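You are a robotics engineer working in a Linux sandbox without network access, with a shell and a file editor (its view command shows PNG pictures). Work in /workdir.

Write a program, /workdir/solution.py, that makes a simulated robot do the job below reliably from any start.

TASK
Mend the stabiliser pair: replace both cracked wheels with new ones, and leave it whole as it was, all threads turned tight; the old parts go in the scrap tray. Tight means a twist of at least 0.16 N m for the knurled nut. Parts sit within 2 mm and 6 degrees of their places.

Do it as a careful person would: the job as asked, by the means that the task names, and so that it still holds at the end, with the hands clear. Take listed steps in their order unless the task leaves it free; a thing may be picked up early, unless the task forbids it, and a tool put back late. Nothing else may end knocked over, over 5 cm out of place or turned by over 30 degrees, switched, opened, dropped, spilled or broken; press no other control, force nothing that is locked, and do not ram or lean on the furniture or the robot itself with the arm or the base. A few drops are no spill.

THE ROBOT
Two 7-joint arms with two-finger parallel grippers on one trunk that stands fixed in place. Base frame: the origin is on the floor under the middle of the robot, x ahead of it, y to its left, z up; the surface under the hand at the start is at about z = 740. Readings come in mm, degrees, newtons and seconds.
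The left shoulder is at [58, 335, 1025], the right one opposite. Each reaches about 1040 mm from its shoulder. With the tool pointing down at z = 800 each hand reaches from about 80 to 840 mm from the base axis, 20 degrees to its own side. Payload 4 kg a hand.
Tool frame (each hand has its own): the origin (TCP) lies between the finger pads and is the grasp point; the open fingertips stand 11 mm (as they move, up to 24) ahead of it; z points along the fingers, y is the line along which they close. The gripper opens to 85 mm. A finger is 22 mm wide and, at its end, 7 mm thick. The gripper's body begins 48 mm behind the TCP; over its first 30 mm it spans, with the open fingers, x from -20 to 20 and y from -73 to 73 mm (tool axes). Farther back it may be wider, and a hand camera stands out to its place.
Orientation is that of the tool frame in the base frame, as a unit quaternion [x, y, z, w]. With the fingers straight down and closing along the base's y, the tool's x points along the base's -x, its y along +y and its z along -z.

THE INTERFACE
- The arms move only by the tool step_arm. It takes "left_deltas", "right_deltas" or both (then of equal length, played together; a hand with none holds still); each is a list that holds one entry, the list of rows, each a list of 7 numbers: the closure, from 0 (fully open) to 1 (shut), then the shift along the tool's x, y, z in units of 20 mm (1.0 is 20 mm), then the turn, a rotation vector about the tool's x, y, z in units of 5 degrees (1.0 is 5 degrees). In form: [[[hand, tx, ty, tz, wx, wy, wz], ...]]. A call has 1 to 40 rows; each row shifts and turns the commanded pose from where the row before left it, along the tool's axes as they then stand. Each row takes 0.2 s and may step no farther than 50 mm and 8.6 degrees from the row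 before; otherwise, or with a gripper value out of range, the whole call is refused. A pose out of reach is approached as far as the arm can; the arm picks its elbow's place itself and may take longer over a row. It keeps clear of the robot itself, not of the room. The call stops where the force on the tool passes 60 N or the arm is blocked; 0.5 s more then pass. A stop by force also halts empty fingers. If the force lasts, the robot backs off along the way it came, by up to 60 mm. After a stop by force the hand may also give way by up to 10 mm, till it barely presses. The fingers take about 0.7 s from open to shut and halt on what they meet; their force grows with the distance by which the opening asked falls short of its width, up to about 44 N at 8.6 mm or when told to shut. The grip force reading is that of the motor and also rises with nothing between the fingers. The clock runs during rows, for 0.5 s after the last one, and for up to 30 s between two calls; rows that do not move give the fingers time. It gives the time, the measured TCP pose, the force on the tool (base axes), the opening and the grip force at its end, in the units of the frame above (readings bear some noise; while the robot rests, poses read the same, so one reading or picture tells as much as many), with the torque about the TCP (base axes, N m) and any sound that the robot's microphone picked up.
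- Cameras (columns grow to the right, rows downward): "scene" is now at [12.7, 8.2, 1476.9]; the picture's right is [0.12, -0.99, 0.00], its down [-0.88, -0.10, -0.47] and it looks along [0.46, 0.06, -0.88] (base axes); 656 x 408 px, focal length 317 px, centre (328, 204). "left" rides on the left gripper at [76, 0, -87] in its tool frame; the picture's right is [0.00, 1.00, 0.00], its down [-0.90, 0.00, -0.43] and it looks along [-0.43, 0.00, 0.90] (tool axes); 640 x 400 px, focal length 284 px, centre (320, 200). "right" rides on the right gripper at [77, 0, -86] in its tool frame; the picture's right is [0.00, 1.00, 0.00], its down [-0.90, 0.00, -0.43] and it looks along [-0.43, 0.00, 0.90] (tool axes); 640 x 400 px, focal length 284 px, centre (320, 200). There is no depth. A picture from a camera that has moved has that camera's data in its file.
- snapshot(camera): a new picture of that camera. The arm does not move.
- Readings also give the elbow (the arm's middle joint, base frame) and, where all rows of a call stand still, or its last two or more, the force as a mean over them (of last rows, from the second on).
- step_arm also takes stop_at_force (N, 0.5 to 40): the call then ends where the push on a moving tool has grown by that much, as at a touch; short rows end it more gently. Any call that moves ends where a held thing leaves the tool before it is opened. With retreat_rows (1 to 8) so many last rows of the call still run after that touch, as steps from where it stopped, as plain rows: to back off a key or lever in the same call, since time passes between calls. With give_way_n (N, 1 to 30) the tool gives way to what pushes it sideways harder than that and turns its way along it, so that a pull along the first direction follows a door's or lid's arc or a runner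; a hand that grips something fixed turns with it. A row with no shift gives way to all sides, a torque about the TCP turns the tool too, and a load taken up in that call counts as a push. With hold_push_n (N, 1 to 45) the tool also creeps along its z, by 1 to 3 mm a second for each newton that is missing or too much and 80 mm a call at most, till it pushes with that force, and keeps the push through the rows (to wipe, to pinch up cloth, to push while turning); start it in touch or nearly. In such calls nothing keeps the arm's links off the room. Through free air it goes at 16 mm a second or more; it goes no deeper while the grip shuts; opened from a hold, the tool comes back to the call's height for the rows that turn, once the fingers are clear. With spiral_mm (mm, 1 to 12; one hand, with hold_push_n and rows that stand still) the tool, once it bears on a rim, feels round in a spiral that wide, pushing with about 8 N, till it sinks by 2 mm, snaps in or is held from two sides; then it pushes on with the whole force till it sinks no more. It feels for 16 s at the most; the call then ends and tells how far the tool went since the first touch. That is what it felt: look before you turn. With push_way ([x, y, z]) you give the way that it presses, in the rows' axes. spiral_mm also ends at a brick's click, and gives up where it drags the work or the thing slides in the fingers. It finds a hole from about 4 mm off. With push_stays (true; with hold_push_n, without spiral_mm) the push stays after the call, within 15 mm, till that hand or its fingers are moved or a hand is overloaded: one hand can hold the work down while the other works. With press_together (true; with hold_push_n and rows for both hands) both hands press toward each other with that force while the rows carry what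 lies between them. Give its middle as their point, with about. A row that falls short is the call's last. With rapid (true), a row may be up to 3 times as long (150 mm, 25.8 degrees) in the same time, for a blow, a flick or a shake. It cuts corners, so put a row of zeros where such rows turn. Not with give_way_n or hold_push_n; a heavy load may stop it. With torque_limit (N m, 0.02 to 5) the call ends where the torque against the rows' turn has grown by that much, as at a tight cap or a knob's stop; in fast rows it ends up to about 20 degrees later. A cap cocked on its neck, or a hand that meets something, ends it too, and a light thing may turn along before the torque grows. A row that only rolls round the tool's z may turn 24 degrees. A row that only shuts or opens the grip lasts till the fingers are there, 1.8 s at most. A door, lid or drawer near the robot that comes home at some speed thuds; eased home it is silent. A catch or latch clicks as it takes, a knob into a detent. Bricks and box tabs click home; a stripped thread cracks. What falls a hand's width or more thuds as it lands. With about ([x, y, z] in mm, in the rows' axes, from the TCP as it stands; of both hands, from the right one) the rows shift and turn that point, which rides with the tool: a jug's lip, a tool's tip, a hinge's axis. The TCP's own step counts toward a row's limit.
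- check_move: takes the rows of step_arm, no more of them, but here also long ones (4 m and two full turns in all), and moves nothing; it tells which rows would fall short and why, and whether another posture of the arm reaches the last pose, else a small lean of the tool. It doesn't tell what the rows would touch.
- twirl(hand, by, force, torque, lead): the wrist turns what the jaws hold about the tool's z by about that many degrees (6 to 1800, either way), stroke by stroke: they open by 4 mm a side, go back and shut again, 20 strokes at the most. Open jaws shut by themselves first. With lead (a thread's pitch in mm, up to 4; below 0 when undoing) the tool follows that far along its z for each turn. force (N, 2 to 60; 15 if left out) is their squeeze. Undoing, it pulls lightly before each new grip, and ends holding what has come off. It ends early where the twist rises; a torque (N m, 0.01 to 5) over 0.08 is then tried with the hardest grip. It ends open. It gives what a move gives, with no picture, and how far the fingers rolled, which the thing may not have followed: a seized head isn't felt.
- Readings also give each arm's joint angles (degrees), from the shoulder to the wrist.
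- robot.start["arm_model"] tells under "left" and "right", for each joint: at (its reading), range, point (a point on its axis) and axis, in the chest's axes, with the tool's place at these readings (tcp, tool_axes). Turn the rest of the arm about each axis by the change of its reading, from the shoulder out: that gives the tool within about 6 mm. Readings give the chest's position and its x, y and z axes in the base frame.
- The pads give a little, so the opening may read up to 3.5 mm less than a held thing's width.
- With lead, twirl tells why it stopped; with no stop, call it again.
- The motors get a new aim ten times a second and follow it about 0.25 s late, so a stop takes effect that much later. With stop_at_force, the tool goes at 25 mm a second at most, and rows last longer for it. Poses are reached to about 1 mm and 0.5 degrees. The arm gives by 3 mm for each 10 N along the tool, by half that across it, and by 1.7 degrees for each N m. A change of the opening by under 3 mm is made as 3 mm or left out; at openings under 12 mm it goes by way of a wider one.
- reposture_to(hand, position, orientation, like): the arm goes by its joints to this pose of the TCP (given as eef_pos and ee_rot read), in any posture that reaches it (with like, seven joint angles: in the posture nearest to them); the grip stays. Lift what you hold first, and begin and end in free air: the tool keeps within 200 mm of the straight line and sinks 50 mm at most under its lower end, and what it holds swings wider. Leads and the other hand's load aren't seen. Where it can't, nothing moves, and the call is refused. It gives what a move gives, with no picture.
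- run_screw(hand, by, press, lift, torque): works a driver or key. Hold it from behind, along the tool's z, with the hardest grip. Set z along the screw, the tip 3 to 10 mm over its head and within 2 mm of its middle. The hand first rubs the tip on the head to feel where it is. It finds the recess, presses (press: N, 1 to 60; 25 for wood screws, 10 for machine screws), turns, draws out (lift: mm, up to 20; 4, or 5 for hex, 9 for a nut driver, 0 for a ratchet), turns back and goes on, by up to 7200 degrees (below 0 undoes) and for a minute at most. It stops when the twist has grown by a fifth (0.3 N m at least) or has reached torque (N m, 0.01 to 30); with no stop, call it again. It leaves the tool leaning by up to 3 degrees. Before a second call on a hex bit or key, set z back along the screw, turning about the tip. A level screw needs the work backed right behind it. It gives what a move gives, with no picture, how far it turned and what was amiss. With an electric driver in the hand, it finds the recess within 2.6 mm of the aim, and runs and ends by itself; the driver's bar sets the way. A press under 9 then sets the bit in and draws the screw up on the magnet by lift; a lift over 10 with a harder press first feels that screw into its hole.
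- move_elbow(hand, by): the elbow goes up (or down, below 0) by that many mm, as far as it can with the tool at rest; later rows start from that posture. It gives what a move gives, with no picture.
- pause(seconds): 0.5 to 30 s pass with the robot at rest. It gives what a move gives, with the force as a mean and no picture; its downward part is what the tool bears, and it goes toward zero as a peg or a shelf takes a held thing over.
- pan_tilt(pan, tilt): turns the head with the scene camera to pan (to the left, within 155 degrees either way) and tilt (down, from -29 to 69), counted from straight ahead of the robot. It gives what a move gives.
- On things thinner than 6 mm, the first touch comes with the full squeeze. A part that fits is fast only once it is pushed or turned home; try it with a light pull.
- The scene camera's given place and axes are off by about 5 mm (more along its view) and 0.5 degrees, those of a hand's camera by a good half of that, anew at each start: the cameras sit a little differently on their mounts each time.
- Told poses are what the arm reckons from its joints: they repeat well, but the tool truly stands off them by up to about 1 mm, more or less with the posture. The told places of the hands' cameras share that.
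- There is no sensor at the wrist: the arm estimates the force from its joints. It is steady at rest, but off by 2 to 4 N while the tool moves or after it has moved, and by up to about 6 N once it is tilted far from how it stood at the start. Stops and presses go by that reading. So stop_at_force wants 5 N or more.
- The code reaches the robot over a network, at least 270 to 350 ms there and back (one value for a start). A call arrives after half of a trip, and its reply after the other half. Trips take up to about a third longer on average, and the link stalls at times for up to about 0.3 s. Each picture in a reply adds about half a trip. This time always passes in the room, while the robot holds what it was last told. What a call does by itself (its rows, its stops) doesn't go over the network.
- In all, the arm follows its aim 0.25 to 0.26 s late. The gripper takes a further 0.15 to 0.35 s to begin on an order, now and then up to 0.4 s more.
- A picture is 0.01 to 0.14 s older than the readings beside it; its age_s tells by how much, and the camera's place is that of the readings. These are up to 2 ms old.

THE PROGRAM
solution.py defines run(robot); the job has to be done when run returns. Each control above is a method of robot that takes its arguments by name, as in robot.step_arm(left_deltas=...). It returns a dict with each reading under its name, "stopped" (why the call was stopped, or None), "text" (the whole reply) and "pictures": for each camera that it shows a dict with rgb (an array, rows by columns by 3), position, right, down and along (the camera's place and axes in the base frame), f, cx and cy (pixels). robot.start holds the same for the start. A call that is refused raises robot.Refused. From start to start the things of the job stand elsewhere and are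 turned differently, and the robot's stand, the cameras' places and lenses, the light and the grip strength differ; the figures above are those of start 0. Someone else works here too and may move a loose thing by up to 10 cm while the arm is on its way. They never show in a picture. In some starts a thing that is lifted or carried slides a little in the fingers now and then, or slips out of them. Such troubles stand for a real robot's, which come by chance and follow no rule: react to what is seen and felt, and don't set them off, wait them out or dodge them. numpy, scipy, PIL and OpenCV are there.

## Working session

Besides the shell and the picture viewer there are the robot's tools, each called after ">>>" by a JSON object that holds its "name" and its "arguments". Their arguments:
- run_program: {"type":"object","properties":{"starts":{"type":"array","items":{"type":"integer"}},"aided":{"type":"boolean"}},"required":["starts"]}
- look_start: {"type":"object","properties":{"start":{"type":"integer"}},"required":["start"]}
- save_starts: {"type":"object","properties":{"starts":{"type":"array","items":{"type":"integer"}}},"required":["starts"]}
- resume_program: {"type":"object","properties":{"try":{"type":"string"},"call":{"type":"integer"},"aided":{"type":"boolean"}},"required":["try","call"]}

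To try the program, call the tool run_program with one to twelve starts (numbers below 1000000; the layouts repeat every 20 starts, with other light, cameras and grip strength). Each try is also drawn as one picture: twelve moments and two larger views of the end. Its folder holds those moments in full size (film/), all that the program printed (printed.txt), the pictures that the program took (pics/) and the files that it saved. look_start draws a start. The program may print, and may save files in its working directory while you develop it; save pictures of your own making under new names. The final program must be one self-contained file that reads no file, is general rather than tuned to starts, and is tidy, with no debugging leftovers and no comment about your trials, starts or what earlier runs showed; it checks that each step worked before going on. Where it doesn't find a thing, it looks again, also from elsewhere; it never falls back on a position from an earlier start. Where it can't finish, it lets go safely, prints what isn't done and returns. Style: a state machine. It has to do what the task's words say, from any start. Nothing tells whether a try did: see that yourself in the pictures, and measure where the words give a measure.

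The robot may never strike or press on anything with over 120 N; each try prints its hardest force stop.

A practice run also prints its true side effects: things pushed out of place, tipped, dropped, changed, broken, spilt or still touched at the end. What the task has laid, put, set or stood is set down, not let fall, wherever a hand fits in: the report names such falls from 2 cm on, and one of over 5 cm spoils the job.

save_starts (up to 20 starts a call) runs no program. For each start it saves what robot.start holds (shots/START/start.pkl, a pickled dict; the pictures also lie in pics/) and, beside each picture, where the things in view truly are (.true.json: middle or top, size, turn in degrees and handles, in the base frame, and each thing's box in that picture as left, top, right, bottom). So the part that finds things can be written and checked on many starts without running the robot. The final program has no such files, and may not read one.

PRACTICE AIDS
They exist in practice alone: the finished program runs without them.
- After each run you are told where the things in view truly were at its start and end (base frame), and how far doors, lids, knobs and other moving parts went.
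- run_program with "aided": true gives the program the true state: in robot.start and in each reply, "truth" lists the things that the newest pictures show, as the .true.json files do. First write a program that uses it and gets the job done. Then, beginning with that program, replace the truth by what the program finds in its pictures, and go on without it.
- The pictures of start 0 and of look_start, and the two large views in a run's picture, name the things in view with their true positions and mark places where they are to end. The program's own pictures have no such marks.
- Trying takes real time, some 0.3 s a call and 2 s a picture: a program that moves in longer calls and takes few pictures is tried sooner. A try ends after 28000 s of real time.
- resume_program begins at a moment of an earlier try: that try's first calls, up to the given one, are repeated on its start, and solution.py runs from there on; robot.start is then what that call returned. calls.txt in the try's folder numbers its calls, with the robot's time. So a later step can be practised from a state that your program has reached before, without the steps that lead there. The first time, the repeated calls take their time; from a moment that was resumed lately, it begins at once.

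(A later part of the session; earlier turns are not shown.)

>>> {"name": "run_program", "arguments": {"starts": [40,41,42,43,44,45,46,47,48,49,50,51]}}

```text
start 40: the program ran to its end; ended at 1584 s after 689 calls; force stops 0; side effects: none; picture: runs/019_start40/film.png
truly, at the start (base frame, mm): new red wheel middle [298.0, 306.0, 760.0], turned -97.0 degrees; axle collar middle [395.0, 135.0, 821.0], turned -90.0 degrees; new red wheel middle [433.0, 492.0, 760.0], turned -118.0 degrees; axle collar middle [395.0, -35.0, 821.0], turned -90.0 degrees; knurled nut middle [395.0, 135.0, 832.0], turned -90.0 degrees; end cap middle [395.0, 135.0, 848.0], turned -90.0 degrees; knurled nut middle [395.0, -35.0, 832.0], turned -90.0 degrees; end cap middle [395.0, -35.0, 848.0], turned -90.0 degrees; cracked wheel middle [395.0, 135.0, 796.0], turned -90.0 degrees; cracked wheel middle [395.0, -35.0, 796.0], turned -90.0 degrees; scrap tray top [432.0, -317.0, 744.0], turned -93.0 degrees; leaflet middle [713.0, 147.0, 873.0], turned -90.0 degrees; scrap tray middle [432.0, -317.0, 758.0], turned -93.0 degrees
truly, at the end (base frame, mm): new red wheel middle [395.0, 135.0, 796.0], turned -111.0 degrees; axle collar middle [395.0, 135.0, 821.0], turned -90.0 degrees; new red wheel middle [395.0, -35.0, 796.0], turned 175.0 degrees; knurled nut middle [395.0, 135.0, 832.0], turned -121.0 degrees; end cap middle [395.0, 135.0, 848.0], turned -25.0 degrees; knurled nut middle [395.0, -35.0, 832.0], turned -4.0 degrees; end cap middle [395.0, -35.0, 848.0], turned 146.0 degrees; cracked wheel middle [367.0, -315.0, 764.0], turned -138.0 degrees; cracked wheel middle [502.0, -319.0, 764.0], turned -129.0 degrees; scrap tray top [432.0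, -317.0, 744.0], turned -93.0 degrees; scrap tray middle [432.0, -317.0, 758.0], turned -93.0 degrees
end t 1584.2 calls 689 left 0

start 41: the program ran to its end; ended at 1609 s after 694 calls; force stops 0; side effects: none; picture: runs/019_start41/film.png
truly, at the start (base frame, mm): new red wheel middle [325.0, 160.0, 760.0], turned -1.0 degrees; axle collar middle [395.0, -15.0, 821.0], turned -90.0 degrees; new red wheel middle [622.0, 157.0, 760.0], turned -119.0 degrees; axle collar middle [395.0, -185.0, 821.0], turned -90.0 degrees; knurled nut middle [395.0, -15.0, 832.0], turned -90.0 degrees; end cap middle [395.0, -15.0, 848.0], turned -90.0 degrees; knurled nut middle [395.0, -185.0, 832.0], turned -90.0 degrees; end cap middle [395.0, -185.0, 848.0], turned -90.0 degrees; cracked wheel middle [395.0, -15.0, 796.0], turned -90.0 degrees; cracked wheel middle [395.0, -185.0, 796.0], turned -90.0 degrees; scrap tray top [409.0, -482.0, 744.0], turned -118.0 degrees; scrap tray middle [409.0, -482.0, 758.0], turned -118.0 degrees; leaflet middle [712.0, -161.0, 873.0], turned -90.0 degrees
truly, at the end (base frame, mm): new red wheel middle [395.0, -15.0, 796.0], turned -11.0 degrees; new red wheel middle [395.0, -185.0, 796.0], turned -55.0 degrees; axle collar middle [396.0, -185.0, 821.0], turned -89.0 degrees; knurled nut middle [395.0, -15.0, 832.0], turned -124.0 degrees; end cap middle [395.0, -15.0, 848.0], turned -85.0 degrees; knurled nut middle [395.0, -185.0, 832.0], turned -4.0 degrees; end cap middle [395.0, -185.0, 848.0], turned -25.0 degrees; cracked wheel middle [352.0, -448.0, 764.0], turned -152.0 degrees; cracked wheel middle [469.0, -510.0, 764.0], turned -134.0 degrees; scrap tray top [409.0, -482.0, 744.0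], turned -118.0 degrees; scrap tray middle [409.0, -482.0, 758.0], turned -118.0 degrees; leaflet middle [712.0, -161.0, 873.0], turned -90.0 degrees
end t 1609.1 calls 694 left 0

start 42: the program ran to its end; ended at 1592 s after 703 calls; force stops 0; side effects: none; picture: runs/019_start42/film.png
truly, at the start (base frame, mm): new red wheel middle [371.0, 270.0, 760.0], turned 176.0 degrees; axle collar middle [495.0, 85.0, 821.0], turned -90.0 degrees; new red wheel middle [608.0, 271.0, 760.0], turned 60.0 degrees; axle collar middle [495.0, -85.0, 821.0], turned -90.0 degrees; knurled nut middle [495.0, 85.0, 832.0], turned -90.0 degrees; end cap middle [495.0, 85.0, 848.0], turned -90.0 degrees; knurled nut middle [495.0, -85.0, 832.0], turned -90.0 degrees; end cap middle [495.0, -85.0, 848.0], turned -90.0 degrees; cracked wheel middle [495.0, 85.0, 796.0], turned -90.0 degrees; cracked wheel middle [495.0, -85.0, 796.0], turned -90.0 degrees; scrap tray top [515.0, -302.0, 744.0], turned -78.0 degrees; scrap tray middle [515.0, -302.0, 758.0], turned -78.0 degrees
truly, at the end (base frame, mm): new red wheel middle [495.0, 84.0, 796.0], turned 156.0 degrees; axle collar middle [495.0, 84.0, 821.0], turned -84.0 degrees; new red wheel middle [495.0, -85.0, 796.0], turned 92.0 degrees; knurled nut middle [495.0, 85.0, 832.0], turned -132.0 degrees; end cap middle [495.0, 85.0, 848.0], turned -86.0 degrees; knurled nut middle [495.0, -85.0, 832.0], turned 8.0 degrees; end cap middle [495.0, -85.0, 848.0], turned -109.0 degrees; cracked wheel middle [448.0, -312.0, 764.0], turned -127.0 degrees; cracked wheel middle [577.0, -285.0, 764.0], turned -115.0 degrees; scrap tray top [515.0, -302.0, 744.0], turned -78.0 degrees; scrap tray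 middle [515.0, -302.0, 758.0], turned -78.0 degrees
end t 1592.2 calls 703 left 0

start 43: the program ran to its end; ended at 1687 s after 556 calls; force stops 0; side effects: stab worn1 on the floor; stab worn1 was dropped, not set down; picture: runs/019_start43/film.png
truly, at the start (base frame, mm): new red wheel middle [362.0, 234.0, 760.0], turned 162.0 degrees; axle collar middle [445.0, 35.0, 821.0], turned -90.0 degrees; new red wheel middle [593.0, 265.0, 760.0], turned 62.0 degrees; axle collar middle [445.0, -135.0, 821.0], turned -90.0 degrees; knurled nut middle [445.0, 35.0, 832.0], turned -90.0 degrees; end cap middle [445.0, 35.0, 848.0], turned -90.0 degrees; knurled nut middle [445.0, -135.0, 832.0], turned -90.0 degrees; end cap middle [445.0, -135.0, 848.0], turned -90.0 degrees; cracked wheel middle [445.0, 35.0, 796.0], turned -90.0 degrees; cracked wheel middle [445.0, -135.0, 796.0], turned -90.0 degrees; scrap tray top [521.0, -360.0, 744.0], turned -107.0 degrees; scrap tray middle [521.0, -360.0, 758.0], turned -107.0 degrees
truly, at the end (base frame, mm): new red wheel middle [362.0, 234.0, 760.0], turned 162.0 degrees; axle collar middle [445.0, 35.0, 821.0], turned -90.0 degrees; new red wheel middle [593.0, 265.0, 760.0], turned 62.0 degrees; axle collar middle [323.0, -70.0, 745.0], turned -76.0 degrees; knurled nut middle [445.0, 35.0, 832.0], turned -90.0 degrees; end cap middle [445.0, 35.0, 848.0], turned -90.0 degrees; knurled nut middle [323.0, -129.0, 746.0], turned 40.0 degrees; end cap middle [505.0, -240.0, 749.0], turned -110.0 degrees; cracked wheel middle [445.0, 35.0, 796.0], turned -90.0 degrees; cracked wheel middle [371.0, -371.0, 20.0], turned -117.0 degrees; scrap tray top [521.0, -360.0, 744.0], turned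 -107.0 degrees; scrap tray middle [521.0, -360.0, 758.0], turned -107.0 degrees
end t 1686.6 calls 556 left 13

start 44: the program ran to its end; ended at 1522 s after 679 calls; force stops 0; side effects: none; picture: runs/019_start44/film.png
truly, at the start (base frame, mm): new red wheel middle [294.0, 215.0, 760.0], turned -111.0 degrees; axle collar middle [395.0, -15.0, 821.0], turned -90.0 degrees; new red wheel middle [513.0, 178.0, 760.0], turned 160.0 degrees; axle collar middle [395.0, -185.0, 821.0], turned -90.0 degrees; knurled nut middle [395.0, -15.0, 832.0], turned -90.0 degrees; end cap middle [395.0, -15.0, 848.0], turned -90.0 degrees; knurled nut middle [395.0, -185.0, 832.0], turned -90.0 degrees; end cap middle [395.0, -185.0, 848.0], turned -90.0 degrees; cracked wheel middle [395.0, -15.0, 796.0], turned -90.0 degrees; cracked wheel middle [395.0, -185.0, 796.0], turned -90.0 degrees; scrap tray top [481.0, -461.0, 744.0], turned -62.0 degrees; scrap tray middle [481.0, -461.0, 758.0], turned -62.0 degrees; leaflet middle [742.0, -60.0, 873.0], turned -91.0 degrees
truly, at the end (base frame, mm): new red wheel middle [395.0, -15.0, 796.0], turned -125.0 degrees; axle collar middle [395.0, -15.0, 821.0], turned -85.0 degrees; new red wheel middle [395.0, -185.0, 796.0], turned 119.0 degrees; axle collar middle [395.0, -185.0, 821.0], turned -97.0 degrees; knurled nut middle [395.0, -15.0, 832.0], turned -123.0 degrees; end cap middle [395.0, -15.0, 848.0], turned -86.0 degrees; knurled nut middle [395.0, -185.0, 832.0], turned 14.0 degrees; end cap middle [395.0, -185.0, 848.0], turned -85.0 degrees; cracked wheel middle [428.0, -496.0, 764.0], turned -154.0 degrees; cracked wheel middle [545.0, -432.0, 764.0], turned -122.0 degrees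; scrap tray top [481.0, -461.0, 744.0], turned -62.0 degrees; scrap tray middle [481.0, -461.0, 758.0], turned -62.0 degrees
end t 1522.0 calls 679 left 0

start 45: the program ran to its end; ended at 1647 s after 717 calls; force stops 0; side effects: none; picture: runs/019_start45/film.png
truly, at the start (base frame, mm): new red wheel middle [338.0, 433.0, 760.0], turned -124.0 degrees; axle collar middle [395.0, 135.0, 821.0], turned -90.0 degrees; new red wheel middle [566.0, 384.0, 760.0], turned -22.0 degrees; axle collar middle [395.0, -35.0, 821.0], turned -90.0 degrees; knurled nut middle [395.0, 135.0, 832.0], turned -90.0 degrees; end cap middle [395.0, 135.0, 848.0], turned -90.0 degrees; knurled nut middle [395.0, -35.0, 832.0], turned -90.0 degrees; end cap middle [395.0, -35.0, 848.0], turned -90.0 degrees; cracked wheel middle [395.0, 135.0, 796.0], turned -90.0 degrees; cracked wheel middle [395.0, -35.0, 796.0], turned -90.0 degrees; scrap tray top [511.0, -324.0, 744.0], turned -77.0 degrees; scrap tray middle [511.0, -324.0, 758.0], turned -77.0 degrees; leaflet middle [738.0, 46.0, 873.0], turned -79.0 degrees
truly, at the end (base frame, mm): new red wheel middle [395.0, 135.0, 796.0], turned -178.0 degrees; axle collar middle [395.0, 135.0, 821.0], turned -82.0 degrees; new red wheel middle [395.0, -35.0, 796.0], turned -167.0 degrees; knurled nut middle [395.0, 135.0, 832.0], turned -122.0 degrees; end cap middle [395.0, 135.0, 848.0], turned -84.0 degrees; knurled nut middle [395.0, -35.0, 832.0], turned 8.0 degrees; end cap middle [395.0, -35.0, 848.0], turned -80.0 degrees; cracked wheel middle [445.0, -341.0, 764.0], turned -142.0 degrees; cracked wheel middle [575.0, -312.0, 764.0], turned -113.0 degrees; scrap tray top [511.0, -324.0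, 744.0], turned -77.0 degrees; scrap tray middle [511.0, -324.0, 758.0], turned -77.0 degrees
end t 1646.4 calls 717 left 0

start 46: the program ran to its end; ended at 1637 s after 736 calls; force stops 0; side effects: none; picture: runs/019_start46/film.png
truly, at the start (base frame, mm): new red wheel middle [284.0, 321.0, 760.0], turned 142.0 degrees; axle collar middle [395.0, 135.0, 821.0], turned -90.0 degrees; new red wheel middle [462.0, 353.0, 760.0], turned -63.0 degrees; axle collar middle [395.0, -35.0, 821.0], turned -90.0 degrees; knurled nut middle [395.0, 135.0, 832.0], turned -90.0 degrees; end cap middle [395.0, 135.0, 848.0], turned -90.0 degrees; knurled nut middle [395.0, -35.0, 832.0], turned -90.0 degrees; end cap middle [395.0, -35.0, 848.0], turned -90.0 degrees; cracked wheel middle [395.0, 135.0, 796.0], turned -90.0 degrees; cracked wheel middle [395.0, -35.0, 796.0], turned -90.0 degrees; scrap tray top [479.0, -274.0, 744.0], turned -80.0 degrees; scrap tray middle [479.0, -274.0, 758.0], turned -80.0 degrees; leaflet middle [770.0, 28.0, 873.0], turned -93.0 degrees
truly, at the end (base frame, mm): new red wheel middle [396.0, 135.0, 796.0], turned 128.0 degrees; axle collar middle [394.0, 135.0, 821.0], turned -91.0 degrees; new red wheel middle [395.0, -35.0, 796.0], turned -113.0 degrees; knurled nut middle [395.0, 135.0, 832.0], turned -123.0 degrees; end cap middle [395.0, 135.0, 848.0], turned -85.0 degrees; knurled nut middle [395.0, -35.0, 832.0], turned -6.0 degrees; end cap middle [395.0, -35.0, 848.0], turned -80.0 degrees; cracked wheel middle [414.0, -282.0, 764.0], turned -132.0 degrees; cracked wheel middle [546.0, -258.0, 764.0], turned -122.0 degrees; scrap tray top [479.0, -274.0, 744.0], turned -80.0 degrees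; scrap tray middle [479.0, -274.0, 758.0], turned -80.0 degrees
end t 1636.6 calls 736 left 0

start 47: the program ran to its end; ended at 1667 s after 764 calls; force stops 0; side effects: none; picture: runs/019_start47/film.png
truly, at the start (base frame, mm): new red wheel middle [345.0, 356.0, 760.0], turned 124.0 degrees; axle collar middle [445.0, 85.0, 821.0], turned -90.0 degrees; new red wheel middle [564.0, 382.0, 760.0], turned -75.0 degrees; axle collar middle [445.0, -85.0, 821.0], turned -90.0 degrees; knurled nut middle [445.0, 85.0, 832.0], turned -90.0 degrees; end cap middle [445.0, 85.0, 848.0], turned -90.0 degrees; knurled nut middle [445.0, -85.0, 832.0], turned -90.0 degrees; end cap middle [445.0, -85.0, 848.0], turned -90.0 degrees; cracked wheel middle [445.0, 85.0, 796.0], turned -90.0 degrees; cracked wheel middle [445.0, -85.0, 796.0], turned -90.0 degrees; scrap tray top [418.0, -379.0, 744.0], turned -90.0 degrees; scrap tray middle [418.0, -379.0, 758.0], turned -90.0 degrees; leaflet middle [776.0, 2.0, 873.0], turned -106.0 degrees
truly, at the end (base frame, mm): new red wheel middle [445.0, 85.0, 796.0], turned 86.0 degrees; axle collar middle [445.0, 85.0, 821.0], turned -91.0 degrees; new red wheel middle [445.0, -85.0, 796.0], turned -124.0 degrees; knurled nut middle [445.0, 85.0, 832.0], turned -127.0 degrees; end cap middle [445.0, 85.0, 848.0], turned -92.0 degrees; knurled nut middle [445.0, -85.0, 832.0], turned 14.0 degrees; end cap middle [445.0, -85.0, 848.0], turned -88.0 degrees; cracked wheel middle [352.0, -382.0, 764.0], turned -151.0 degrees; cracked wheel middle [486.0, -380.0, 764.0], turned -127.0 degrees; scrap tray top [418.0, -379.0, 744.0], turned -90.0 degrees; scrap tray middle [418.0, -379.0,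 758.0], turned -90.0 degrees
end t 1666.5 calls 764 left 0

start 48: the program ran to its end; ended at 1547 s after 659 calls; force stops 0; side effects: none; picture: runs/019_start48/film.png
truly, at the start (base frame, mm): new red wheel middle [357.0, 337.0, 760.0], turned -128.0 degrees; axle collar middle [445.0, 85.0, 821.0], turned -90.0 degrees; new red wheel middle [550.0, 288.0, 760.0], turned -169.0 degrees; axle collar middle [445.0, -85.0, 821.0], turned -90.0 degrees; knurled nut middle [445.0, 85.0, 832.0], turned -90.0 degrees; end cap middle [445.0, 85.0, 848.0], turned -90.0 degrees; knurled nut middle [445.0, -85.0, 832.0], turned -90.0 degrees; end cap middle [445.0, -85.0, 848.0], turned -90.0 degrees; cracked wheel middle [445.0, 85.0, 796.0], turned -90.0 degrees; cracked wheel middle [445.0, -85.0, 796.0], turned -90.0 degrees; scrap tray top [429.0, -381.0, 744.0], turned -84.0 degrees; scrap tray middle [429.0, -381.0, 758.0], turned -84.0 degrees; leaflet middle [791.0, -5.0, 873.0], turned -81.0 degrees
truly, at the end (base frame, mm): new red wheel middle [445.0, 85.0, 796.0], turned -164.0 degrees; axle collar middle [445.0, 84.0, 821.0], turned -89.0 degrees; new red wheel middle [445.0, -86.0, 796.0], turned 150.0 degrees; knurled nut middle [445.0, 85.0, 832.0], turned -127.0 degrees; end cap middle [445.0, 85.0, 848.0], turned -92.0 degrees; knurled nut middle [445.0, -85.0, 832.0], turned 20.0 degrees; end cap middle [445.0, -85.0, 848.0], turned -27.0 degrees; cracked wheel middle [360.0, -384.0, 764.0], turned -150.0 degrees; cracked wheel middle [494.0, -369.0, 764.0], turned -125.0 degrees; scrap tray top [429.0, -381.0, 744.0], turned -84.0 degrees; scrap tray middle [429.0, -381.0, 758.0], turned -84.0 degrees
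end t 1546.4 calls 659 left 0

start 49: the program ran to its end; ended at 1611 s after 699 calls; force stops 0; side effects: none; picture: runs/019_start49/film.png
truly, at the start (base frame, mm): new red wheel middle [502.0, 398.0, 760.0], turned 91.0 degrees; axle collar middle [595.0, 85.0, 821.0], turned -90.0 degrees; new red wheel middle [701.0, 314.0, 760.0], turned 113.0 degrees; axle collar middle [595.0, -85.0, 821.0], turned -90.0 degrees; knurled nut middle [595.0, 85.0, 832.0], turned -90.0 degrees; end cap middle [595.0, 85.0, 848.0], turned -90.0 degrees; knurled nut middle [595.0, -85.0, 832.0], turned -90.0 degrees; end cap middle [595.0, -85.0, 848.0], turned -90.0 degrees; cracked wheel middle [595.0, 85.0, 796.0], turned -90.0 degrees; cracked wheel middle [595.0, -85.0, 796.0], turned -90.0 degrees; scrap tray top [582.0, -329.0, 744.0], turned -75.0 degrees; scrap tray middle [582.0, -329.0, 758.0], turned -75.0 degrees
truly, at the end (base frame, mm): new red wheel middle [595.0, 85.0, 796.0], turned 56.0 degrees; axle collar middle [595.0, 85.0, 821.0], turned -86.0 degrees; new red wheel middle [595.0, -85.0, 796.0], turned 76.0 degrees; knurled nut middle [595.0, 85.0, 832.0], turned -136.0 degrees; end cap middle [595.0, 85.0, 848.0], turned 91.0 degrees; knurled nut middle [595.0, -85.0, 832.0], turned 5.0 degrees; end cap middle [595.0, -85.0, 848.0], turned 89.0 degrees; cracked wheel middle [520.0, -345.0, 764.0], turned -132.0 degrees; cracked wheel middle [649.0, -308.0, 764.0], turned -108.0 degrees; scrap tray top [582.0, -329.0, 744.0], turned -75.0 degrees; scrap tray middle [582.0, -329.0, 758.0], turned -75.0 degrees
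end t 1610.8 calls 699 left 0

start 50: the program ran to its end; ended at 2029 s after 911 calls; force stops 0; side effects: none; picture: runs/019_start50/film.png
truly, at the start (base frame, mm): new red wheel middle [374.0, 376.0, 760.0], turned 44.0 degrees; axle collar middle [445.0, 85.0, 821.0], turned -90.0 degrees; new red wheel middle [563.0, 301.0, 760.0], turned -7.0 degrees; axle collar middle [445.0, -85.0, 821.0], turned -90.0 degrees; knurled nut middle [445.0, 85.0, 832.0], turned -90.0 degrees; end cap middle [445.0, 85.0, 848.0], turned -90.0 degrees; knurled nut middle [445.0, -85.0, 832.0], turned -90.0 degrees; end cap middle [445.0, -85.0, 848.0], turned -90.0 degrees; cracked wheel middle [445.0, 85.0, 796.0], turned -90.0 degrees; cracked wheel middle [445.0, -85.0, 796.0], turned -90.0 degrees; scrap tray top [577.0, -328.0, 744.0], turned -90.0 degrees; scrap tray middle [577.0, -328.0, 758.0], turned -90.0 degrees
truly, at the end (base frame, mm): new red wheel middle [444.0, 85.0, 796.0], turned 5.0 degrees; axle collar middle [445.0, 85.0, 821.0], turned -94.0 degrees; new red wheel middle [445.0, -85.0, 796.0], turned -46.0 degrees; knurled nut middle [445.0, 85.0, 832.0], turned -127.0 degrees; end cap middle [445.0, 85.0, 848.0], turned -91.0 degrees; knurled nut middle [445.0, -85.0, 832.0], turned 19.0 degrees; end cap middle [445.0, -85.0, 848.0], turned -89.0 degrees; cracked wheel middle [511.0, -325.0, 764.0], turned -138.0 degrees; cracked wheel middle [647.0, -323.0, 764.0], turned 65.0 degrees; scrap tray top [577.0, -328.0, 744.0], turned -90.0 degrees; scrap tray middle [577.0, -328.0, 758.0], turned -90.0 degrees
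end t 2029.2 calls 911 left 0

start 51: the program ran to its end; ended at 708 s after 293 calls; force stops 0; side effects: stab worn0 was dropped, not set down; picture: runs/019_start51/film.png
truly, at the start (base frame, mm): new red wheel middle [340.0, 282.0, 760.0], turned 149.0 degrees; axle collar middle [395.0, 35.0, 821.0], turned -90.0 degrees; new red wheel middle [687.0, 209.0, 760.0], turned 8.0 degrees; axle collar middle [395.0, -135.0, 821.0], turned -90.0 degrees; knurled nut middle [395.0, 35.0, 832.0], turned -90.0 degrees; end cap middle [395.0, 35.0, 848.0], turned -90.0 degrees; knurled nut middle [395.0, -135.0, 832.0], turned -90.0 degrees; end cap middle [395.0, -135.0, 848.0], turned -90.0 degrees; cracked wheel middle [395.0, 35.0, 796.0], turned -90.0 degrees; cracked wheel middle [395.0, -135.0, 796.0], turned -90.0 degrees; scrap tray top [383.0, -343.0, 744.0], turned -80.0 degrees; scrap tray middle [383.0, -343.0, 758.0], turned -80.0 degrees; leaflet middle [698.0, -132.0, 873.0], turned -91.0 degrees
truly, at the end (base frame, mm): new red wheel middle [340.0, 282.0, 760.0], turned 149.0 degrees; axle collar middle [454.0, 149.0, 745.0], turned -74.0 degrees; new red wheel middle [687.0, 209.0, 760.0], turned 8.0 degrees; axle collar middle [272.0, 20.0, 745.0], turned -47.0 degrees; knurled nut middle [335.0, 151.0, 746.0], turned -147.0 degrees; end cap middle [394.0, 150.0, 749.0], turned -108.0 degrees; knurled nut middle [272.0, -40.0, 746.0], turned 30.0 degrees; end cap middle [272.0, -100.0, 749.0], turned -73.0 degrees; cracked wheel middle [337.0, -498.0, 760.0], turned -178.0 degrees; cracked wheel middle [450.0, -330.0, 764.0], turned -120.0 degrees; scrap tray top [383.0, -343.0, 744.0], turned -80.0 degrees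; scrap tray middle [383.0, -343.0, 758.0], turned -80.0 degrees
end t 708.2 calls 293 left 9
```

```bash
cd /workdir; for s in 40 41 42 43 44 45 46 47 48 49 50 51; do echo "== $s: $(grep PRINT runs/019_start$s/log.txt | grep -v 'Not done' | cut -c7-90 | tr '\n' '|')"; done; n=$(grep -n "slipped" runs/019_start43/log.txt | head -1 | cut -d: -f1); sed -n $((n-26)),$((n+4))p runs/019_start43/log.txt | cut -c1-220
```

```text
== 40: 
== 41: Lift: the new wheel of the right axle is held askew and is put down first.|
== 42: Grip: the new wheel of the right axle is no longer there.|
== 43: Scrap: the cracked wheel of the right axle does not stand where it was put.|Grip: the cracked wheel of the right axle is no longer there.|Grip: the cracked wheel of the right axle is no longer there.|Grip: the cracked wheel of the right axle is no longer there.|Grip: the cracked wheel of the right axle is no longer there.|Grip: the cracked wheel of the right axle is no longer there.|Search: the cracked wheel of the right axle is nowhere in view.|
== 44: 
== 45: 
== 46: 
== 47: Grip: the new wheel of the left axle is no longer there.|Slide_on: the knurled nut slipped out of the fingers.|
== 48: 
== 49: 
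== 50: Scrap: the cracked wheel of the right axle finds no footing in the tray.|Scrap: the cracked wheel of the right axle does not lie in the tray.|Scrap: the cracked wheel of the right axle finds no footing in the tray.|Scrap: the cracked wheel of the right axle does not lie in the tray.|Scrap: the cracked wheel of the right axle does not lie in the tray.|Scrap: the cracked wheel of the left axle finds no footing in the tray.|
== 51: Scrap: the tray is out of the right hand's reach.|Park: there is no room on the table.|sed: invalid option -- '2'
Usage: sed [OPTION]... {script-only-if-no-other-script} [input-file]...

  -n, --quiet, --silent
                 suppress automatic printing of pattern space
      --debug
                 annotate program execution
  -e script, --expression=script
                 add the script to the commands to be executed
  -f script-file, --file=script-file
                 add the contents of script-file to the commands to be executed
  --follow-symlinks
                 follow symlinks when processing in place
  -i[SUFFIX], --in-place[=SUFFIX]
                 edit files in place (makes backup if SUFFIX supplied)
  -l N, --line-length=N
                 specify the desired line-wrap length for the 'l' command
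  --posix
                 disable all GNU extensions.
  -E, -r, --regexp-extended
                 use extended regular expressions in the script
                 (for portability use POSIX -E).
  -s, --separate
                 consider files as separate rather than as a single,
                 continuous long stream.
      --sandbox
                 operate in sandbox mode (disable e/r/w commands).
  -u, --unbuffered
                 load minimal amounts of data from the input files and flush
                 the output buffers more often
  -z, --null-data
                 separate lines by NUL characters
      --help     display this help and exit
      --version  output version information and exit

If no -e, --expression, -f, or --file option is given, then the first
non-option argument is taken as the sed script to interpret.  All
remaining arguments are names of input files; if no input files are
specified, then the standard input is read.

GNU sed home page: <https://www.gnu.org/software/sed/>.
General help using GNU software: <https://www.gnu.org/gethelp/>.
```

```bash
cd /workdir && n=$(grep -n "PRINT" runs/019_start51/log.txt | head -1 | cut -d: -f1); sed -n $((n-24)),\$p runs/019_start51/log.txt | grep -v "snapshot\|w-120" | cut -c1-220 | head -70
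```

```text
 268 t662 l n4 c1.00 d[-125.4, -29.7, 0.1] w-15  p [454.7, 150.1, 892.6] F [-1.3, -1.0, 0.1] T 0.02 o 26.0 q [10, 29, -22, 101, 13, 53, 58]  
 269 t663 l n1 c1.00 d[0.0, 0.0, 0.3] w0  p [454.6, 149.6, 892.8] F [-1.3, -0.8, 0.4] T 0.02 o 26.0 q [10, 29, -22, 101, 13, 53, 58]  
 271 t665 l n3 c1.00 d[0.2, 0.0, 86.0] w0  p [454.6, 149.0, 805.9] F [-0.8, 0.9, -0.2] T 0.03 o 26.0 q [12, 38, -18, 106, 18, 39, 54]  
 272 t669 l n17 c1.00 d[0.1, 0.0, 50.0] w0 {'stop_at_force': 7.0} p [454.0, 149.3, 764.4] F [-1.3, 0.7, 1.9] T 0.19 o 26.0 q [14, 42, -16, 108, 20, 33, 52] the force on the tool changed by 
 273 t670 l n1 c0.51 d[0.0, 0.0, 0.0] w0  p [454.0, 149.3, 764.4] F [-1.2, 0.8, 1.6] T 0.18 o 42.3 q [14, 42, -16, 108, 20, 33, 52]  
 274 t672 l n4 c0.51 d[-0.1, 0.0, -60.0] w0  p [454.7, 149.2, 825.3] F [-0.8, 0.7, -2.2] T -0.13 o 42.3 q [12, 36, -19, 106, 17, 42, 54]  
    SEEN park axle collar True q 1.0 shift [-0.3, 0.1] at [453.6, 149.8, 744.6] tilt 0
== CHOOSE scrap the cracked wheel of the left axle t 671.8
 276 t674 l n2 c0.51 d[-0.1, 0.0, -67.2] w0  p [454.1, 149.5, 891.9] F [-1.0, 0.3, -0.7] T 0.04 o 42.3 q [9, 29, -22, 102, 14, 52, 57]  
 277 t677 l n9 c0.51 d[-282.6, -112.2, -118.1] w-65  p [441.1, 468.5, 1010.6] F [-0.6, 0.6, 0.0] T 0.04 o 42.3 q [-22, 16, -3, 95, 1, 70, 49]  
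 278 t678 pan_tilt {'pan': 1.4, 'tilt': 59.4}
== GRIP scrap the cracked wheel of the left axle t 678.2
 280 t684 r n14 c0.39 d[418.8, -182.0, 118.4] w-90  p [391.0, 34.0, 892.0] F [0.8, -0.5, -0.8] T -0.25 o 51.5 q [48, 33, 1, 91, -1, 56, 74]  
 281 t685 r n1 c0.39 d[0.0, 0.0, 9.0] w0  p [390.9, 35.1, 884.1] F [0.2, -1.1, 0.2] T -0.17 o 51.5 q [48, 34, 1, 91, -1, 55, 73]  
 282 t686 r n1 c0.39 d[0.0, 0.0, 15.0] w0  p [391.4, 35.3, 868.4] F [0.5, -0.2, 1.3] T -0.02 o 51.5 q [48, 35, 0, 92, -1, 53, 73]  
 283 t690 r n15 c0.39 d[0.0, 0.0, 45.0] w0 {'stop_at_force': 7.0} p [391.5, 35.1, 823.1] F [1.0, -2.0, 1.2] T -0.09 o 51.5 q [48, 39, 0, 95, 0, 46, 73]  
 284 t692 r n1 c0.39 d[-1.4, 2.6, 0.5] w0  p [394.1, 34.8, 823.0] F [1.3, -0.6, 1.1] T -0.18 o 51.5 q [47, 39, 0, 94, 0, 46, 73]  
 285 t693 r n1 c1.00 d[0.0, 0.0, 0.0] w0  p [394.1, 35.3, 822.9] F [0.3, -0.2, 1.1] T -0.11 o 35.6 q [47, 40, 0, 94, 0, 46, 73]  
== LIFT scrap the cracked wheel of the left axle t 693.4
 286 t698 r n17 c1.00 d[0.0, 0.0, -82.0] w0 {'stop_at_force': 25} p [394.2, 35.1, 904.7] F [2.0, -1.7, -1.8] T -0.17 o 35.6 q [48, 33, 1, 89, -1, 58, 74]  
== SCRAP scrap the cracked wheel of the left axle t 697.6
PRINT Scrap: the tray is out of the right hand's reach.
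== RECOVER scrap the cracked wheel of the left axle t 697.6
== PARK scrap the cracked wheel of the left axle t 697.6
 287 t699 r n1 c1.00 d[0.0, 0.0, -10.0] w0  p [394.5, 34.8, 914.8] F [0.3, -0.3, -1.0] T -0.2 o 35.6 q [48, 32, 1, 88, -1, 60, 74]  
 288 t702 r n14 c1.00 d[-486.9, 85.3, -0.9] w72  p [454.7, -489.6, 914.7] F [0.7, 0.8, -1.0] T -0.09 o 35.6 q [-4, 25, 26, 103, -14, 55, 84]  
    NOTBARE [453.7, -489.9, 739.6]
 290 t705 r n4 c1.00 d[-100.3, -68.4, -0.3] w11  p [334.4, -509.7, 915.0] F [0.2, -0.8, -1.2] T -0.21 o 35.6 q [-8, 14, 31, 120, -10, 49, 81]  
    NOTBARE [333.7, -509.8, 739.6]
PRINT Park: there is no room on the table.
== FINISH scrap the cracked wheel of the left axle t 704.6
 292 t707 r n1 c0.39 d[0.0, 0.0, 0.0] w0  p [334.9, -509.8, 915.0] F [0.8, -1.0, 0.0] T -0.22 o 52.9 q [-6, 14, 33, 120, -10, 49, 82]  ['heard: thud']
 293 t708 r n4 c0.39 d[110.2, 26.7, -94.9] w7  p [441.7, -469.6, 1010.2] F [0.7, -1.1, 0.8] T 0.0 o 52.9 q [4, 16, 32, 96, -9, 70, 59]  
PRINT Not done: scrap the cracked wheel of the left axle.
PRINT Not done: fit the new wheel of the right axle.
PRINT Not done: fit the new wheel of the left axle.
PRINT Not done: fit the axle collar of the right axle.
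PRINT Not done: fit the axle collar of the left axle.
PRINT Not done: fit the knurled nut of the right axle.
PRINT Not done: fit the knurled nut of the left axle.
PRINT Not done: fit the end cap of the right axle.
PRINT Not done: fit the end cap of the left axle.
```

```bash
cd /workdir && n=$(grep -n "PRINT" runs/019_start43/log.txt | head -1 | cut -d: -f1); sed -n $((n-24)),$((n+3))p runs/019_start43/log.txt | cut -c1-220; echo ======; n=$(grep -n "PRINT" runs/019_start50/log.txt | head -1 | cut -d: -f1); sed -n $((n-18)),$((n+45))p runs/019_start50/log.txt | grep -v "snapshot\|w-120"| cut -c1-200
```

```text
 157 t376 r n2 c0.51 d[0.0, 0.0, -66.7] w0  p [323.0, -69.6, 891.7] F [-0.4, -0.4, -1.6] T -0.15 o 42.4 q [39, 20, -7, 114, 3, 46, 67]  
 158 t379 r n11 c0.51 d[-329.0, 191.0, -118.4] w85  p [439.6, -470.6, 1009.9] F [-0.9, -0.2, 0.0] T -0.02 o 42.4 q [-1, 16, 26, 96, -8, 70, 58]  
 159 t380 pan_tilt {'pan': -17.2, 'tilt': 66.0}
 160 t380 snapshot {'camera': 'scene'}
 161 t383 pan_tilt {'pan': 7.800000000000001, 'tilt': 60.0}
 162 t383 snapshot {'camera': 'scene'}
== GRIP scrap the cracked wheel of the right axle t 382.7
 163 t386 r n9 c0.51 d[278.0, -148.3, 118.4] w-70  p [445.3, -134.0, 891.0] F [-0.8, 0.9, -1.4] T 0.09 o 42.4 q [28, 27, 1, 103, 0, 51, 74]  
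 164 t387 r n1 c0.51 d[0.0, 0.0, 9.0] w0  p [445.5, -134.1, 882.1] F [-1.0, 0.2, 0.5] T 0.05 o 42.4 q [27, 28, 1, 103, -1, 49, 74]  
 165 t389 r n1 c0.39 d[0.0, 0.0, 0.0] w0  p [445.6, -134.1, 882.4] F [-0.9, 0.2, 0.5] T 0.05 o 52.4 q [27, 28, 1, 103, -1, 49, 74]  
 166 t390 r n1 c0.39 d[0.0, 0.0, 15.0] w0  p [445.7, -134.6, 866.9] F [-0.7, -1.1, -0.4] T -0.05 o 52.4 q [27, 29, 1, 104, 0, 47, 74]  
 167 t394 r n15 c0.39 d[0.0, 0.0, 45.0] w0 {'stop_at_force': 7.0} p [445.1, -134.9, 822.4] F [-0.3, -0.6, -0.8] T -0.04 o 52.4 q [28, 34, 2, 107, -2, 40, 75]  
 168 t396 r n1 c1.00 d[0.0, 0.0, 0.0] w0  p [445.2, -134.8, 822.5] F [-0.4, -0.2, -0.2] T -0.07 o 35.2 q [28, 34, 2, 107, -2, 40, 75]  
== LIFT scrap the cracked wheel of the right axle t 395.8
 169 t400 r n17 c1.00 d[0.0, 0.0, -82.0] w0 {'stop_at_force': 25} p [445.5, -134.7, 903.7] F [0.0, 0.2, -1.9] T -0.12 o 35.2 q [27, 26, 1, 102, -1, 53, 74]  
== SCRAP scrap the cracked wheel of the right axle t 400.0
 170 t401 r n1 c1.00 d[0.0, 0.0, -10.0] w0  p [446.0, -134.7, 913.7] F [-0.8, 0.4, -1.8] T -0.05 o 35.2 q [27, 25, 1, 101, -1, 54, 74]  
 171 t406 r n16 c1.00 d[-505.4, 259.0, -0.4] w76  p [461.8, -745.0, 913.8] F [-0.8, -1.4, -1.4] T -0.04 o 35.2 q [-33, 44, 27, 69, -19, 71, 83]  
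 172 t408 r n3 c1.00 d[-0.1, 0.0, 82.1] w0  p [460.4, -746.5, 831.0] F [-1.6, -0.6, -1.9] T -0.03 o 35.2 q [-34, 49, 24, 75, -21, 60, 85]  
 173 t412 r n17 c1.00 d[-0.1, 0.0, 50.0] w0 {'stop_at_force': 7.0} p [461.0, -745.9, 786.1] F [-0.7, -0.4, 1.2] T -0.06 o 35.2 q [-34, 53, 24, 76, -24, 56, 87] the force on the tool changed by 
 174 t414 r n1 c0.39 d[0.0, 0.0, 0.0] w0  p [461.0, -745.9, 786.1] F [-0.9, -0.2, 0.4] T -0.15 o 52.8 q [-34, 53, 24, 77, -24, 55, 87]  ['heard: thud']
 175 t416 r n4 c0.39 d[0.1, 0.0, -60.0] w0  p [460.2, -745.7, 846.0] F [-0.8, 0.5, -1.0] T 0.02 o 52.8 q [-33, 48, 25, 74, -21, 62, 85]  
 176 t416 snapshot {'camera': 'right'}
    SEEN scrap cracked wheel False q 0.08 shift [-1.0, 0.1] at [460.0, -745.4, 763.6] tilt 0
PRINT Scrap: the cracked wheel of the right axle does not stand where it was put.
== RECOVER scrap the cracked wheel of the right axle t 415.5
== CHOOSE scrap the cracked wheel of the right axle t 415.5
== SEARCH scrap the cracked wheel of the right axle t 415.5
======
 154 t381 r n8 c0.51 d[-257.8, 68.5, -118.5] w56  p [438.8, -470.4, 1009.4] F [-0.8, -0.3, -0.6] T 0.04 o 42.4 q [1, 16, 29, 96, -8, 70, 59]  
 155 t383 pan_tilt {'pan': 2.4, 'tilt': 57.0}
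== GRIP scrap the cracked wheel of the right axle t 382.8
 157 t387 r n11 c0.51 d[320.4, -167.0, 118.6] w-70  p [444.6, -85.3, 889.5] F [-0.4, -1.7, -0.8] T 0.28 o 42.4 q [35, 30, 4, 98, -2, 52, 70]  
 158 t388 r n1 c0.51 d[0.0, 0.0, 9.0] w0  p [445.2, -85.3, 880.4] F [-0.5, -1.2, -0.1] T 0.1 o 42.4 q [35, 30, 4, 99, -3, 51, 70]  
 159 t389 r n1 c0.39 d[0.0, 0.0, 0.0] w0  p [445.2, -85.2, 880.4] F [-0.4, -0.8, 0.2] T 0.1 o 52.4 q [35, 30, 4, 99, -3, 51, 70]  
 160 t390 r n1 c0.39 d[0.0, 0.0, 15.0] w0  p [445.1, -85.2, 865.7] F [-2.0, -1.3, -0.3] T 0.14 o 52.4 q [35, 32, 4, 100, -3, 49, 70]  
 161 t394 r n15 c0.39 d[0.0, 0.0, 45.0] w0 {'stop_at_force': 7.0} p [445.0, -85.2, 820.6] F [-0.7, -0.9, 0.3] T -0.01 o 52.4 q [34, 36, 3, 102, -3, 42, 70]  
 162 t395 r n1 c0.39 d[-0.1, 0.1, -1.1] w-0  p [445.3, -85.4, 821.9] F [-0.2, -1.0, -0.5] T -0.04 o 52.4 q [34, 36, 3, 102, -3, 42, 70]  
 163 t397 r n1 c1.00 d[0.0, 0.0, 0.0] w0  p [445.2, -85.4, 821.8] F [-0.8, -1.3, 0.0] T -0.05 o 35.1 q [34, 36, 3, 102, -3, 42, 70]  
== LIFT scrap the cracked wheel of the right axle t 396.7
 164 t401 r n17 c1.00 d[0.0, 0.0, -82.0] w0 {'stop_at_force': 25} p [445.5, -86.1, 903.7] F [0.0, 0.5, -3.1] T -0.06 o 35.1 q [35, 28, 5, 97, -3, 55, 70]  
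== SCRAP scrap the cracked wheel of the right axle t 400.9
 165 t402 r n1 c1.00 d[0.0, 0.0, -10.0] w0  p [444.9, -86.0, 913.2] F [0.7, -1.8, -3.0] T 0.04 o 35.1 q [35, 28, 5, 96, -3, 56, 70]  
 166 t407 r n16 c1.00 d[-510.3, 306.8, -0.3] w68  p [546.2, -708.2, 915.4] F [-1.4, -1.5, -2.0] T -0.02 o 35.1 q [-28, 49, 24, 58, -18, 76, 81]  
 167 t409 r n3 c1.00 d[-0.1, 0.0, 82.6] w0  p [545.5, -709.0, 832.8] F [0.3, -2.1, -3.1] T 0.04 o 35.1 q [-28, 53, 24, 65, -21, 65, 83]  
 168 t413 r n17 c1.00 d[-0.1, 0.0, 50.0] w0 {'stop_at_force': 7.0} p [546.1, -709.0, 783.2] F [-1.3, -0.7, -2.2] T 0.1 o 35.1 q [-28, 57, 22, 67, -22, 60, 84]  
PRINT Scrap: the cracked wheel of the right axle finds no footing in the tray.
== RECOVER scrap the cracked wheel of the right axle t 413.3
== PARK scrap the cracked wheel of the right axle t 413.3
 169 t415 r n4 c1.00 d[0.2, 0.0, -132.6] w0  p [545.7, -708.6, 916.1] F [-0.6, -0.8, -2.6] T 0.02 o 35.1 q [-28, 49, 25, 58, -19, 76, 81]  
 170 t420 r n19 c1.00 d[561.5, -365.3, 0.9] w-89  p [323.1, 0.1, 913.7] F [0.2, -0.3, -2.2] T 0.04 o 35.1 q [47, 24, -6, 102, 3, 54, 68]  
 171 t421 r n1 c1.00 d[-0.0, 0.0, 0.6] w0  p [323.0, -0.4, 914.0] F [0.4, 0.1, -2.0] T -0.01 o 35.1 q [47, 24, -6, 103, 3, 53, 68]  
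 173 t423 r n3 c1.00 d[-0.1, 0.0, 86.0] w0  p [323.9, -0.5, 827.5] F [0.6, -1.2, -2.3] T 0.09 o 35.1 q [47, 32, -6, 109, 5, 39, 66]  
 174 t427 r n17 c1.00 d[-0.1, 0.0, 50.0] w0 {'stop_at_force': 7.0} p [324.3, 0.1, 785.9] F [0.1, -1.3, -1.5] T 0.11 o 35.1 q [47, 37, -5, 110, 6, 32, 65] the force on the tool changed by 
 175 t429 r n1 c0.39 d[0.0, 0.0, 0.0] w0  p [324.3, 0.1, 785.9] F [-0.1, -1.4, -1.2] T 0.12 o 51.7 q [47, 37, -5, 110, 6, 32, 65]  
 176 t430 r n4 c0.39 d[0.1, 0.0, -60.0] w0  p [323.7, -0.3, 846.1] F [0.0, -0.1, -2.1] T -0.06 o 51.7 q [46, 30, -7, 108, 5, 42, 66]  
    SEEN park cracked wheel True q 0.98 shift [0.0, 0.5] at [324.2, 0.8, 759.4] tilt 0
== CHOOSE scrap the cracked wheel of the right axle t 430.4
 178 t432 r n2 c0.39 d[0.1, 0.0, -45.5] w0  p [323.4, -0.4, 891.7] F [0.0, -0.8, -0.4] T 0.09 o 51.7 q [46, 26, -8, 104, 5, 50, 66]  
 179 t436 r n13 c0.39 d[-394.1, 182.4, -119.0] w92  p [439.7, -470.4, 1011.6] F [-1.6, -3.7, -1.6] T 0.36 o 51.7 q [1, 16, 28, 96, -8, 70, 58]  
 180 t437 pan_tilt {'pan': 2.4, 'tilt': 57.0}
== GRIP scrap the cracked wheel of the right axle t 437.3
 182 t442 r n13 c0.39 d[368.6, -234.0, 118.6] w-90  p [324.3, 1.4, 891.5] F [0.3, -0.4, -0.2] T 0.23 o 51.7 q [46, 26, -8, 104, 5, 50, 64]  
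 183 t444 r n2 c0.39 d[0.0, 0.0, 45.0] w0  p [324.6, 0.8, 846.2] F [-0.6, -0.7, -1.6] T 0.22 o 51.7 q [46, 31, -8, 107, 6, 43, 63]  
    SEEN grip cracked wheel True q 0.97 shift [0.2, -0.1] at [324.3, 0.7, 759.4] tilt 0
 185 t445 r n1 c0.39 d[-0.2, 0.1, 15.0] w0  p [325.0, 0.1, 831.1] F [0.2, -1.9, 0.9] T 0.14 o 51.7 q [47, 32, -6, 108, 5, 40, 64]  
 186 t449 r n15 c0.39 d[0.0, 0.0, 45.0] w0 {'stop_at_force': 7.0} p [324.9, 0.9, 786.9] F [-0.7, -0.3, 0.9] T 0.01 o 51.7 q [48, 37, -5, 110, 6, 33, 63]  
 187 t451 r n1 c1.00 d[0.0, 0.0, 0.0] w0  p [324.8, 0.8, 786.9] F [-0.6, -0.4, 0.4] T 0.0 o 35.5 q [48, 37, -5, 110, 6, 33, 63]  
== LIFT scrap the cracked wheel of the right axle t 451.3
 188 t453 r n2 c1.00 d[0.0, 0.0, -15.0] w0  p [324.4, 0.5, 801.9] F [1.3, -1.7, -2.2] T -0.2 o 35.5 q [47, 36, -6, 110, 6, 35, 63]  
== SCRAP scrap the cracked wheel of the right axle t 452.6
 189 t455 r n3 c1.00 d[0.0, 0.0, -113.0] w0  p [325.1, 1.1, 913.7] F [-0.2, 0.3, -0.8] T 0.16 o 35.5 q [45, 24, -8, 102, 4, 54, 65]  
 190 t462 r n30 c1.00 d[79.4, 131.5, -0.1] w244  p [534.8, -324.3, 915.2] F [-0.5, -0.6, -2.7] T 0.29 o 35.5 q [34, 38, 56, 94, -34, 66, -95]  
 191 t464 r n3 c1.00 d[-63.4, -92.7, 0.1] w0  p [646.7, -324.1, 916.8] F [-0.2, -1.0, -1.9] T 0.06 o 35.5 q [24, 50, 51, 67, -37, 78, -101]  
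 192 t466 r n3 c1.00 d[0.1, 0.0, 81.5] w0  p [646.8, -324.5, 834.0] F [-1.1, -1.4, -1.1] T 0.09 o 35.5 q [24, 56, 49, 73, -42, 69, -98]  
 193 t470 r n17 c1.00 d[0.1, 0.0, 50.0] w0 {'stop_at_force': 7.0} p [647.8, -325.2, 790.8] F [-0.8, -0.8, 0.6] T 0.23 o 35.5 q [23, 59, 47, 75, -44, 64, -96] the force on the tool changed by 
 194 t472 r n1 c0.39 d[0.0, 0.0, 0.0] w0  p [647.9, -325.2, 790.8] F [-0.6, -0.6, 0.3] T 0.21 o 52.1 q [23, 59, 47, 75, -44, 64, -96]  
 195 t473 r n4 c0.39 d[-0.1, 0.0, -60.0] w0  p [647.2, -324.8, 850.5] F [0.7, 0.1, -3.1] T 0.27 o 52.1 q [23, 54, 49, 72, -40, 71, -99]  
    SEEN scrap cracked wheel True q 0.89 shift [0.1, -0.2] at [647.9, -325.6, 763.4] tilt 0
 197 t476 r n2 c0.39 d[-0.0, 0.0, -40.6] w0  p [647.2, -323.8, 891.2] F [-0.2, -0.9, -0.8] T 0.14 o 52.1 q [23, 51, 50, 69, -38, 75, -100]  
 198 t478 r n3 c0.39 d[63.4, 92.7, -0.1] w0  p [534.2, -323.8, 890.2] F [1.0, -1.4, 0.4] T 0.17 o 52.1 q [34, 40, 54, 96, -36, 63, -94]  
 199 t482 r n19 c0.39 d[39.8, 120.2, -118.6] w-154  p [438.6, -469.2, 1008.4] F [0.7, 1.2, -0.3] T -0.05 o 52.1 q [-2, 15, 24, 97, -6, 69, 57]  
 200 t484 pan_tilt {'pan': 2.4, 'tilt': 57.0}
PRINT Scrap: the cracked wheel of the right axle does not lie in the tray.
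== RECOVER scrap the cracked wheel of the right axle t 483.8
== CHOOSE scrap the cracked wheel of the right axle t 483.8
```

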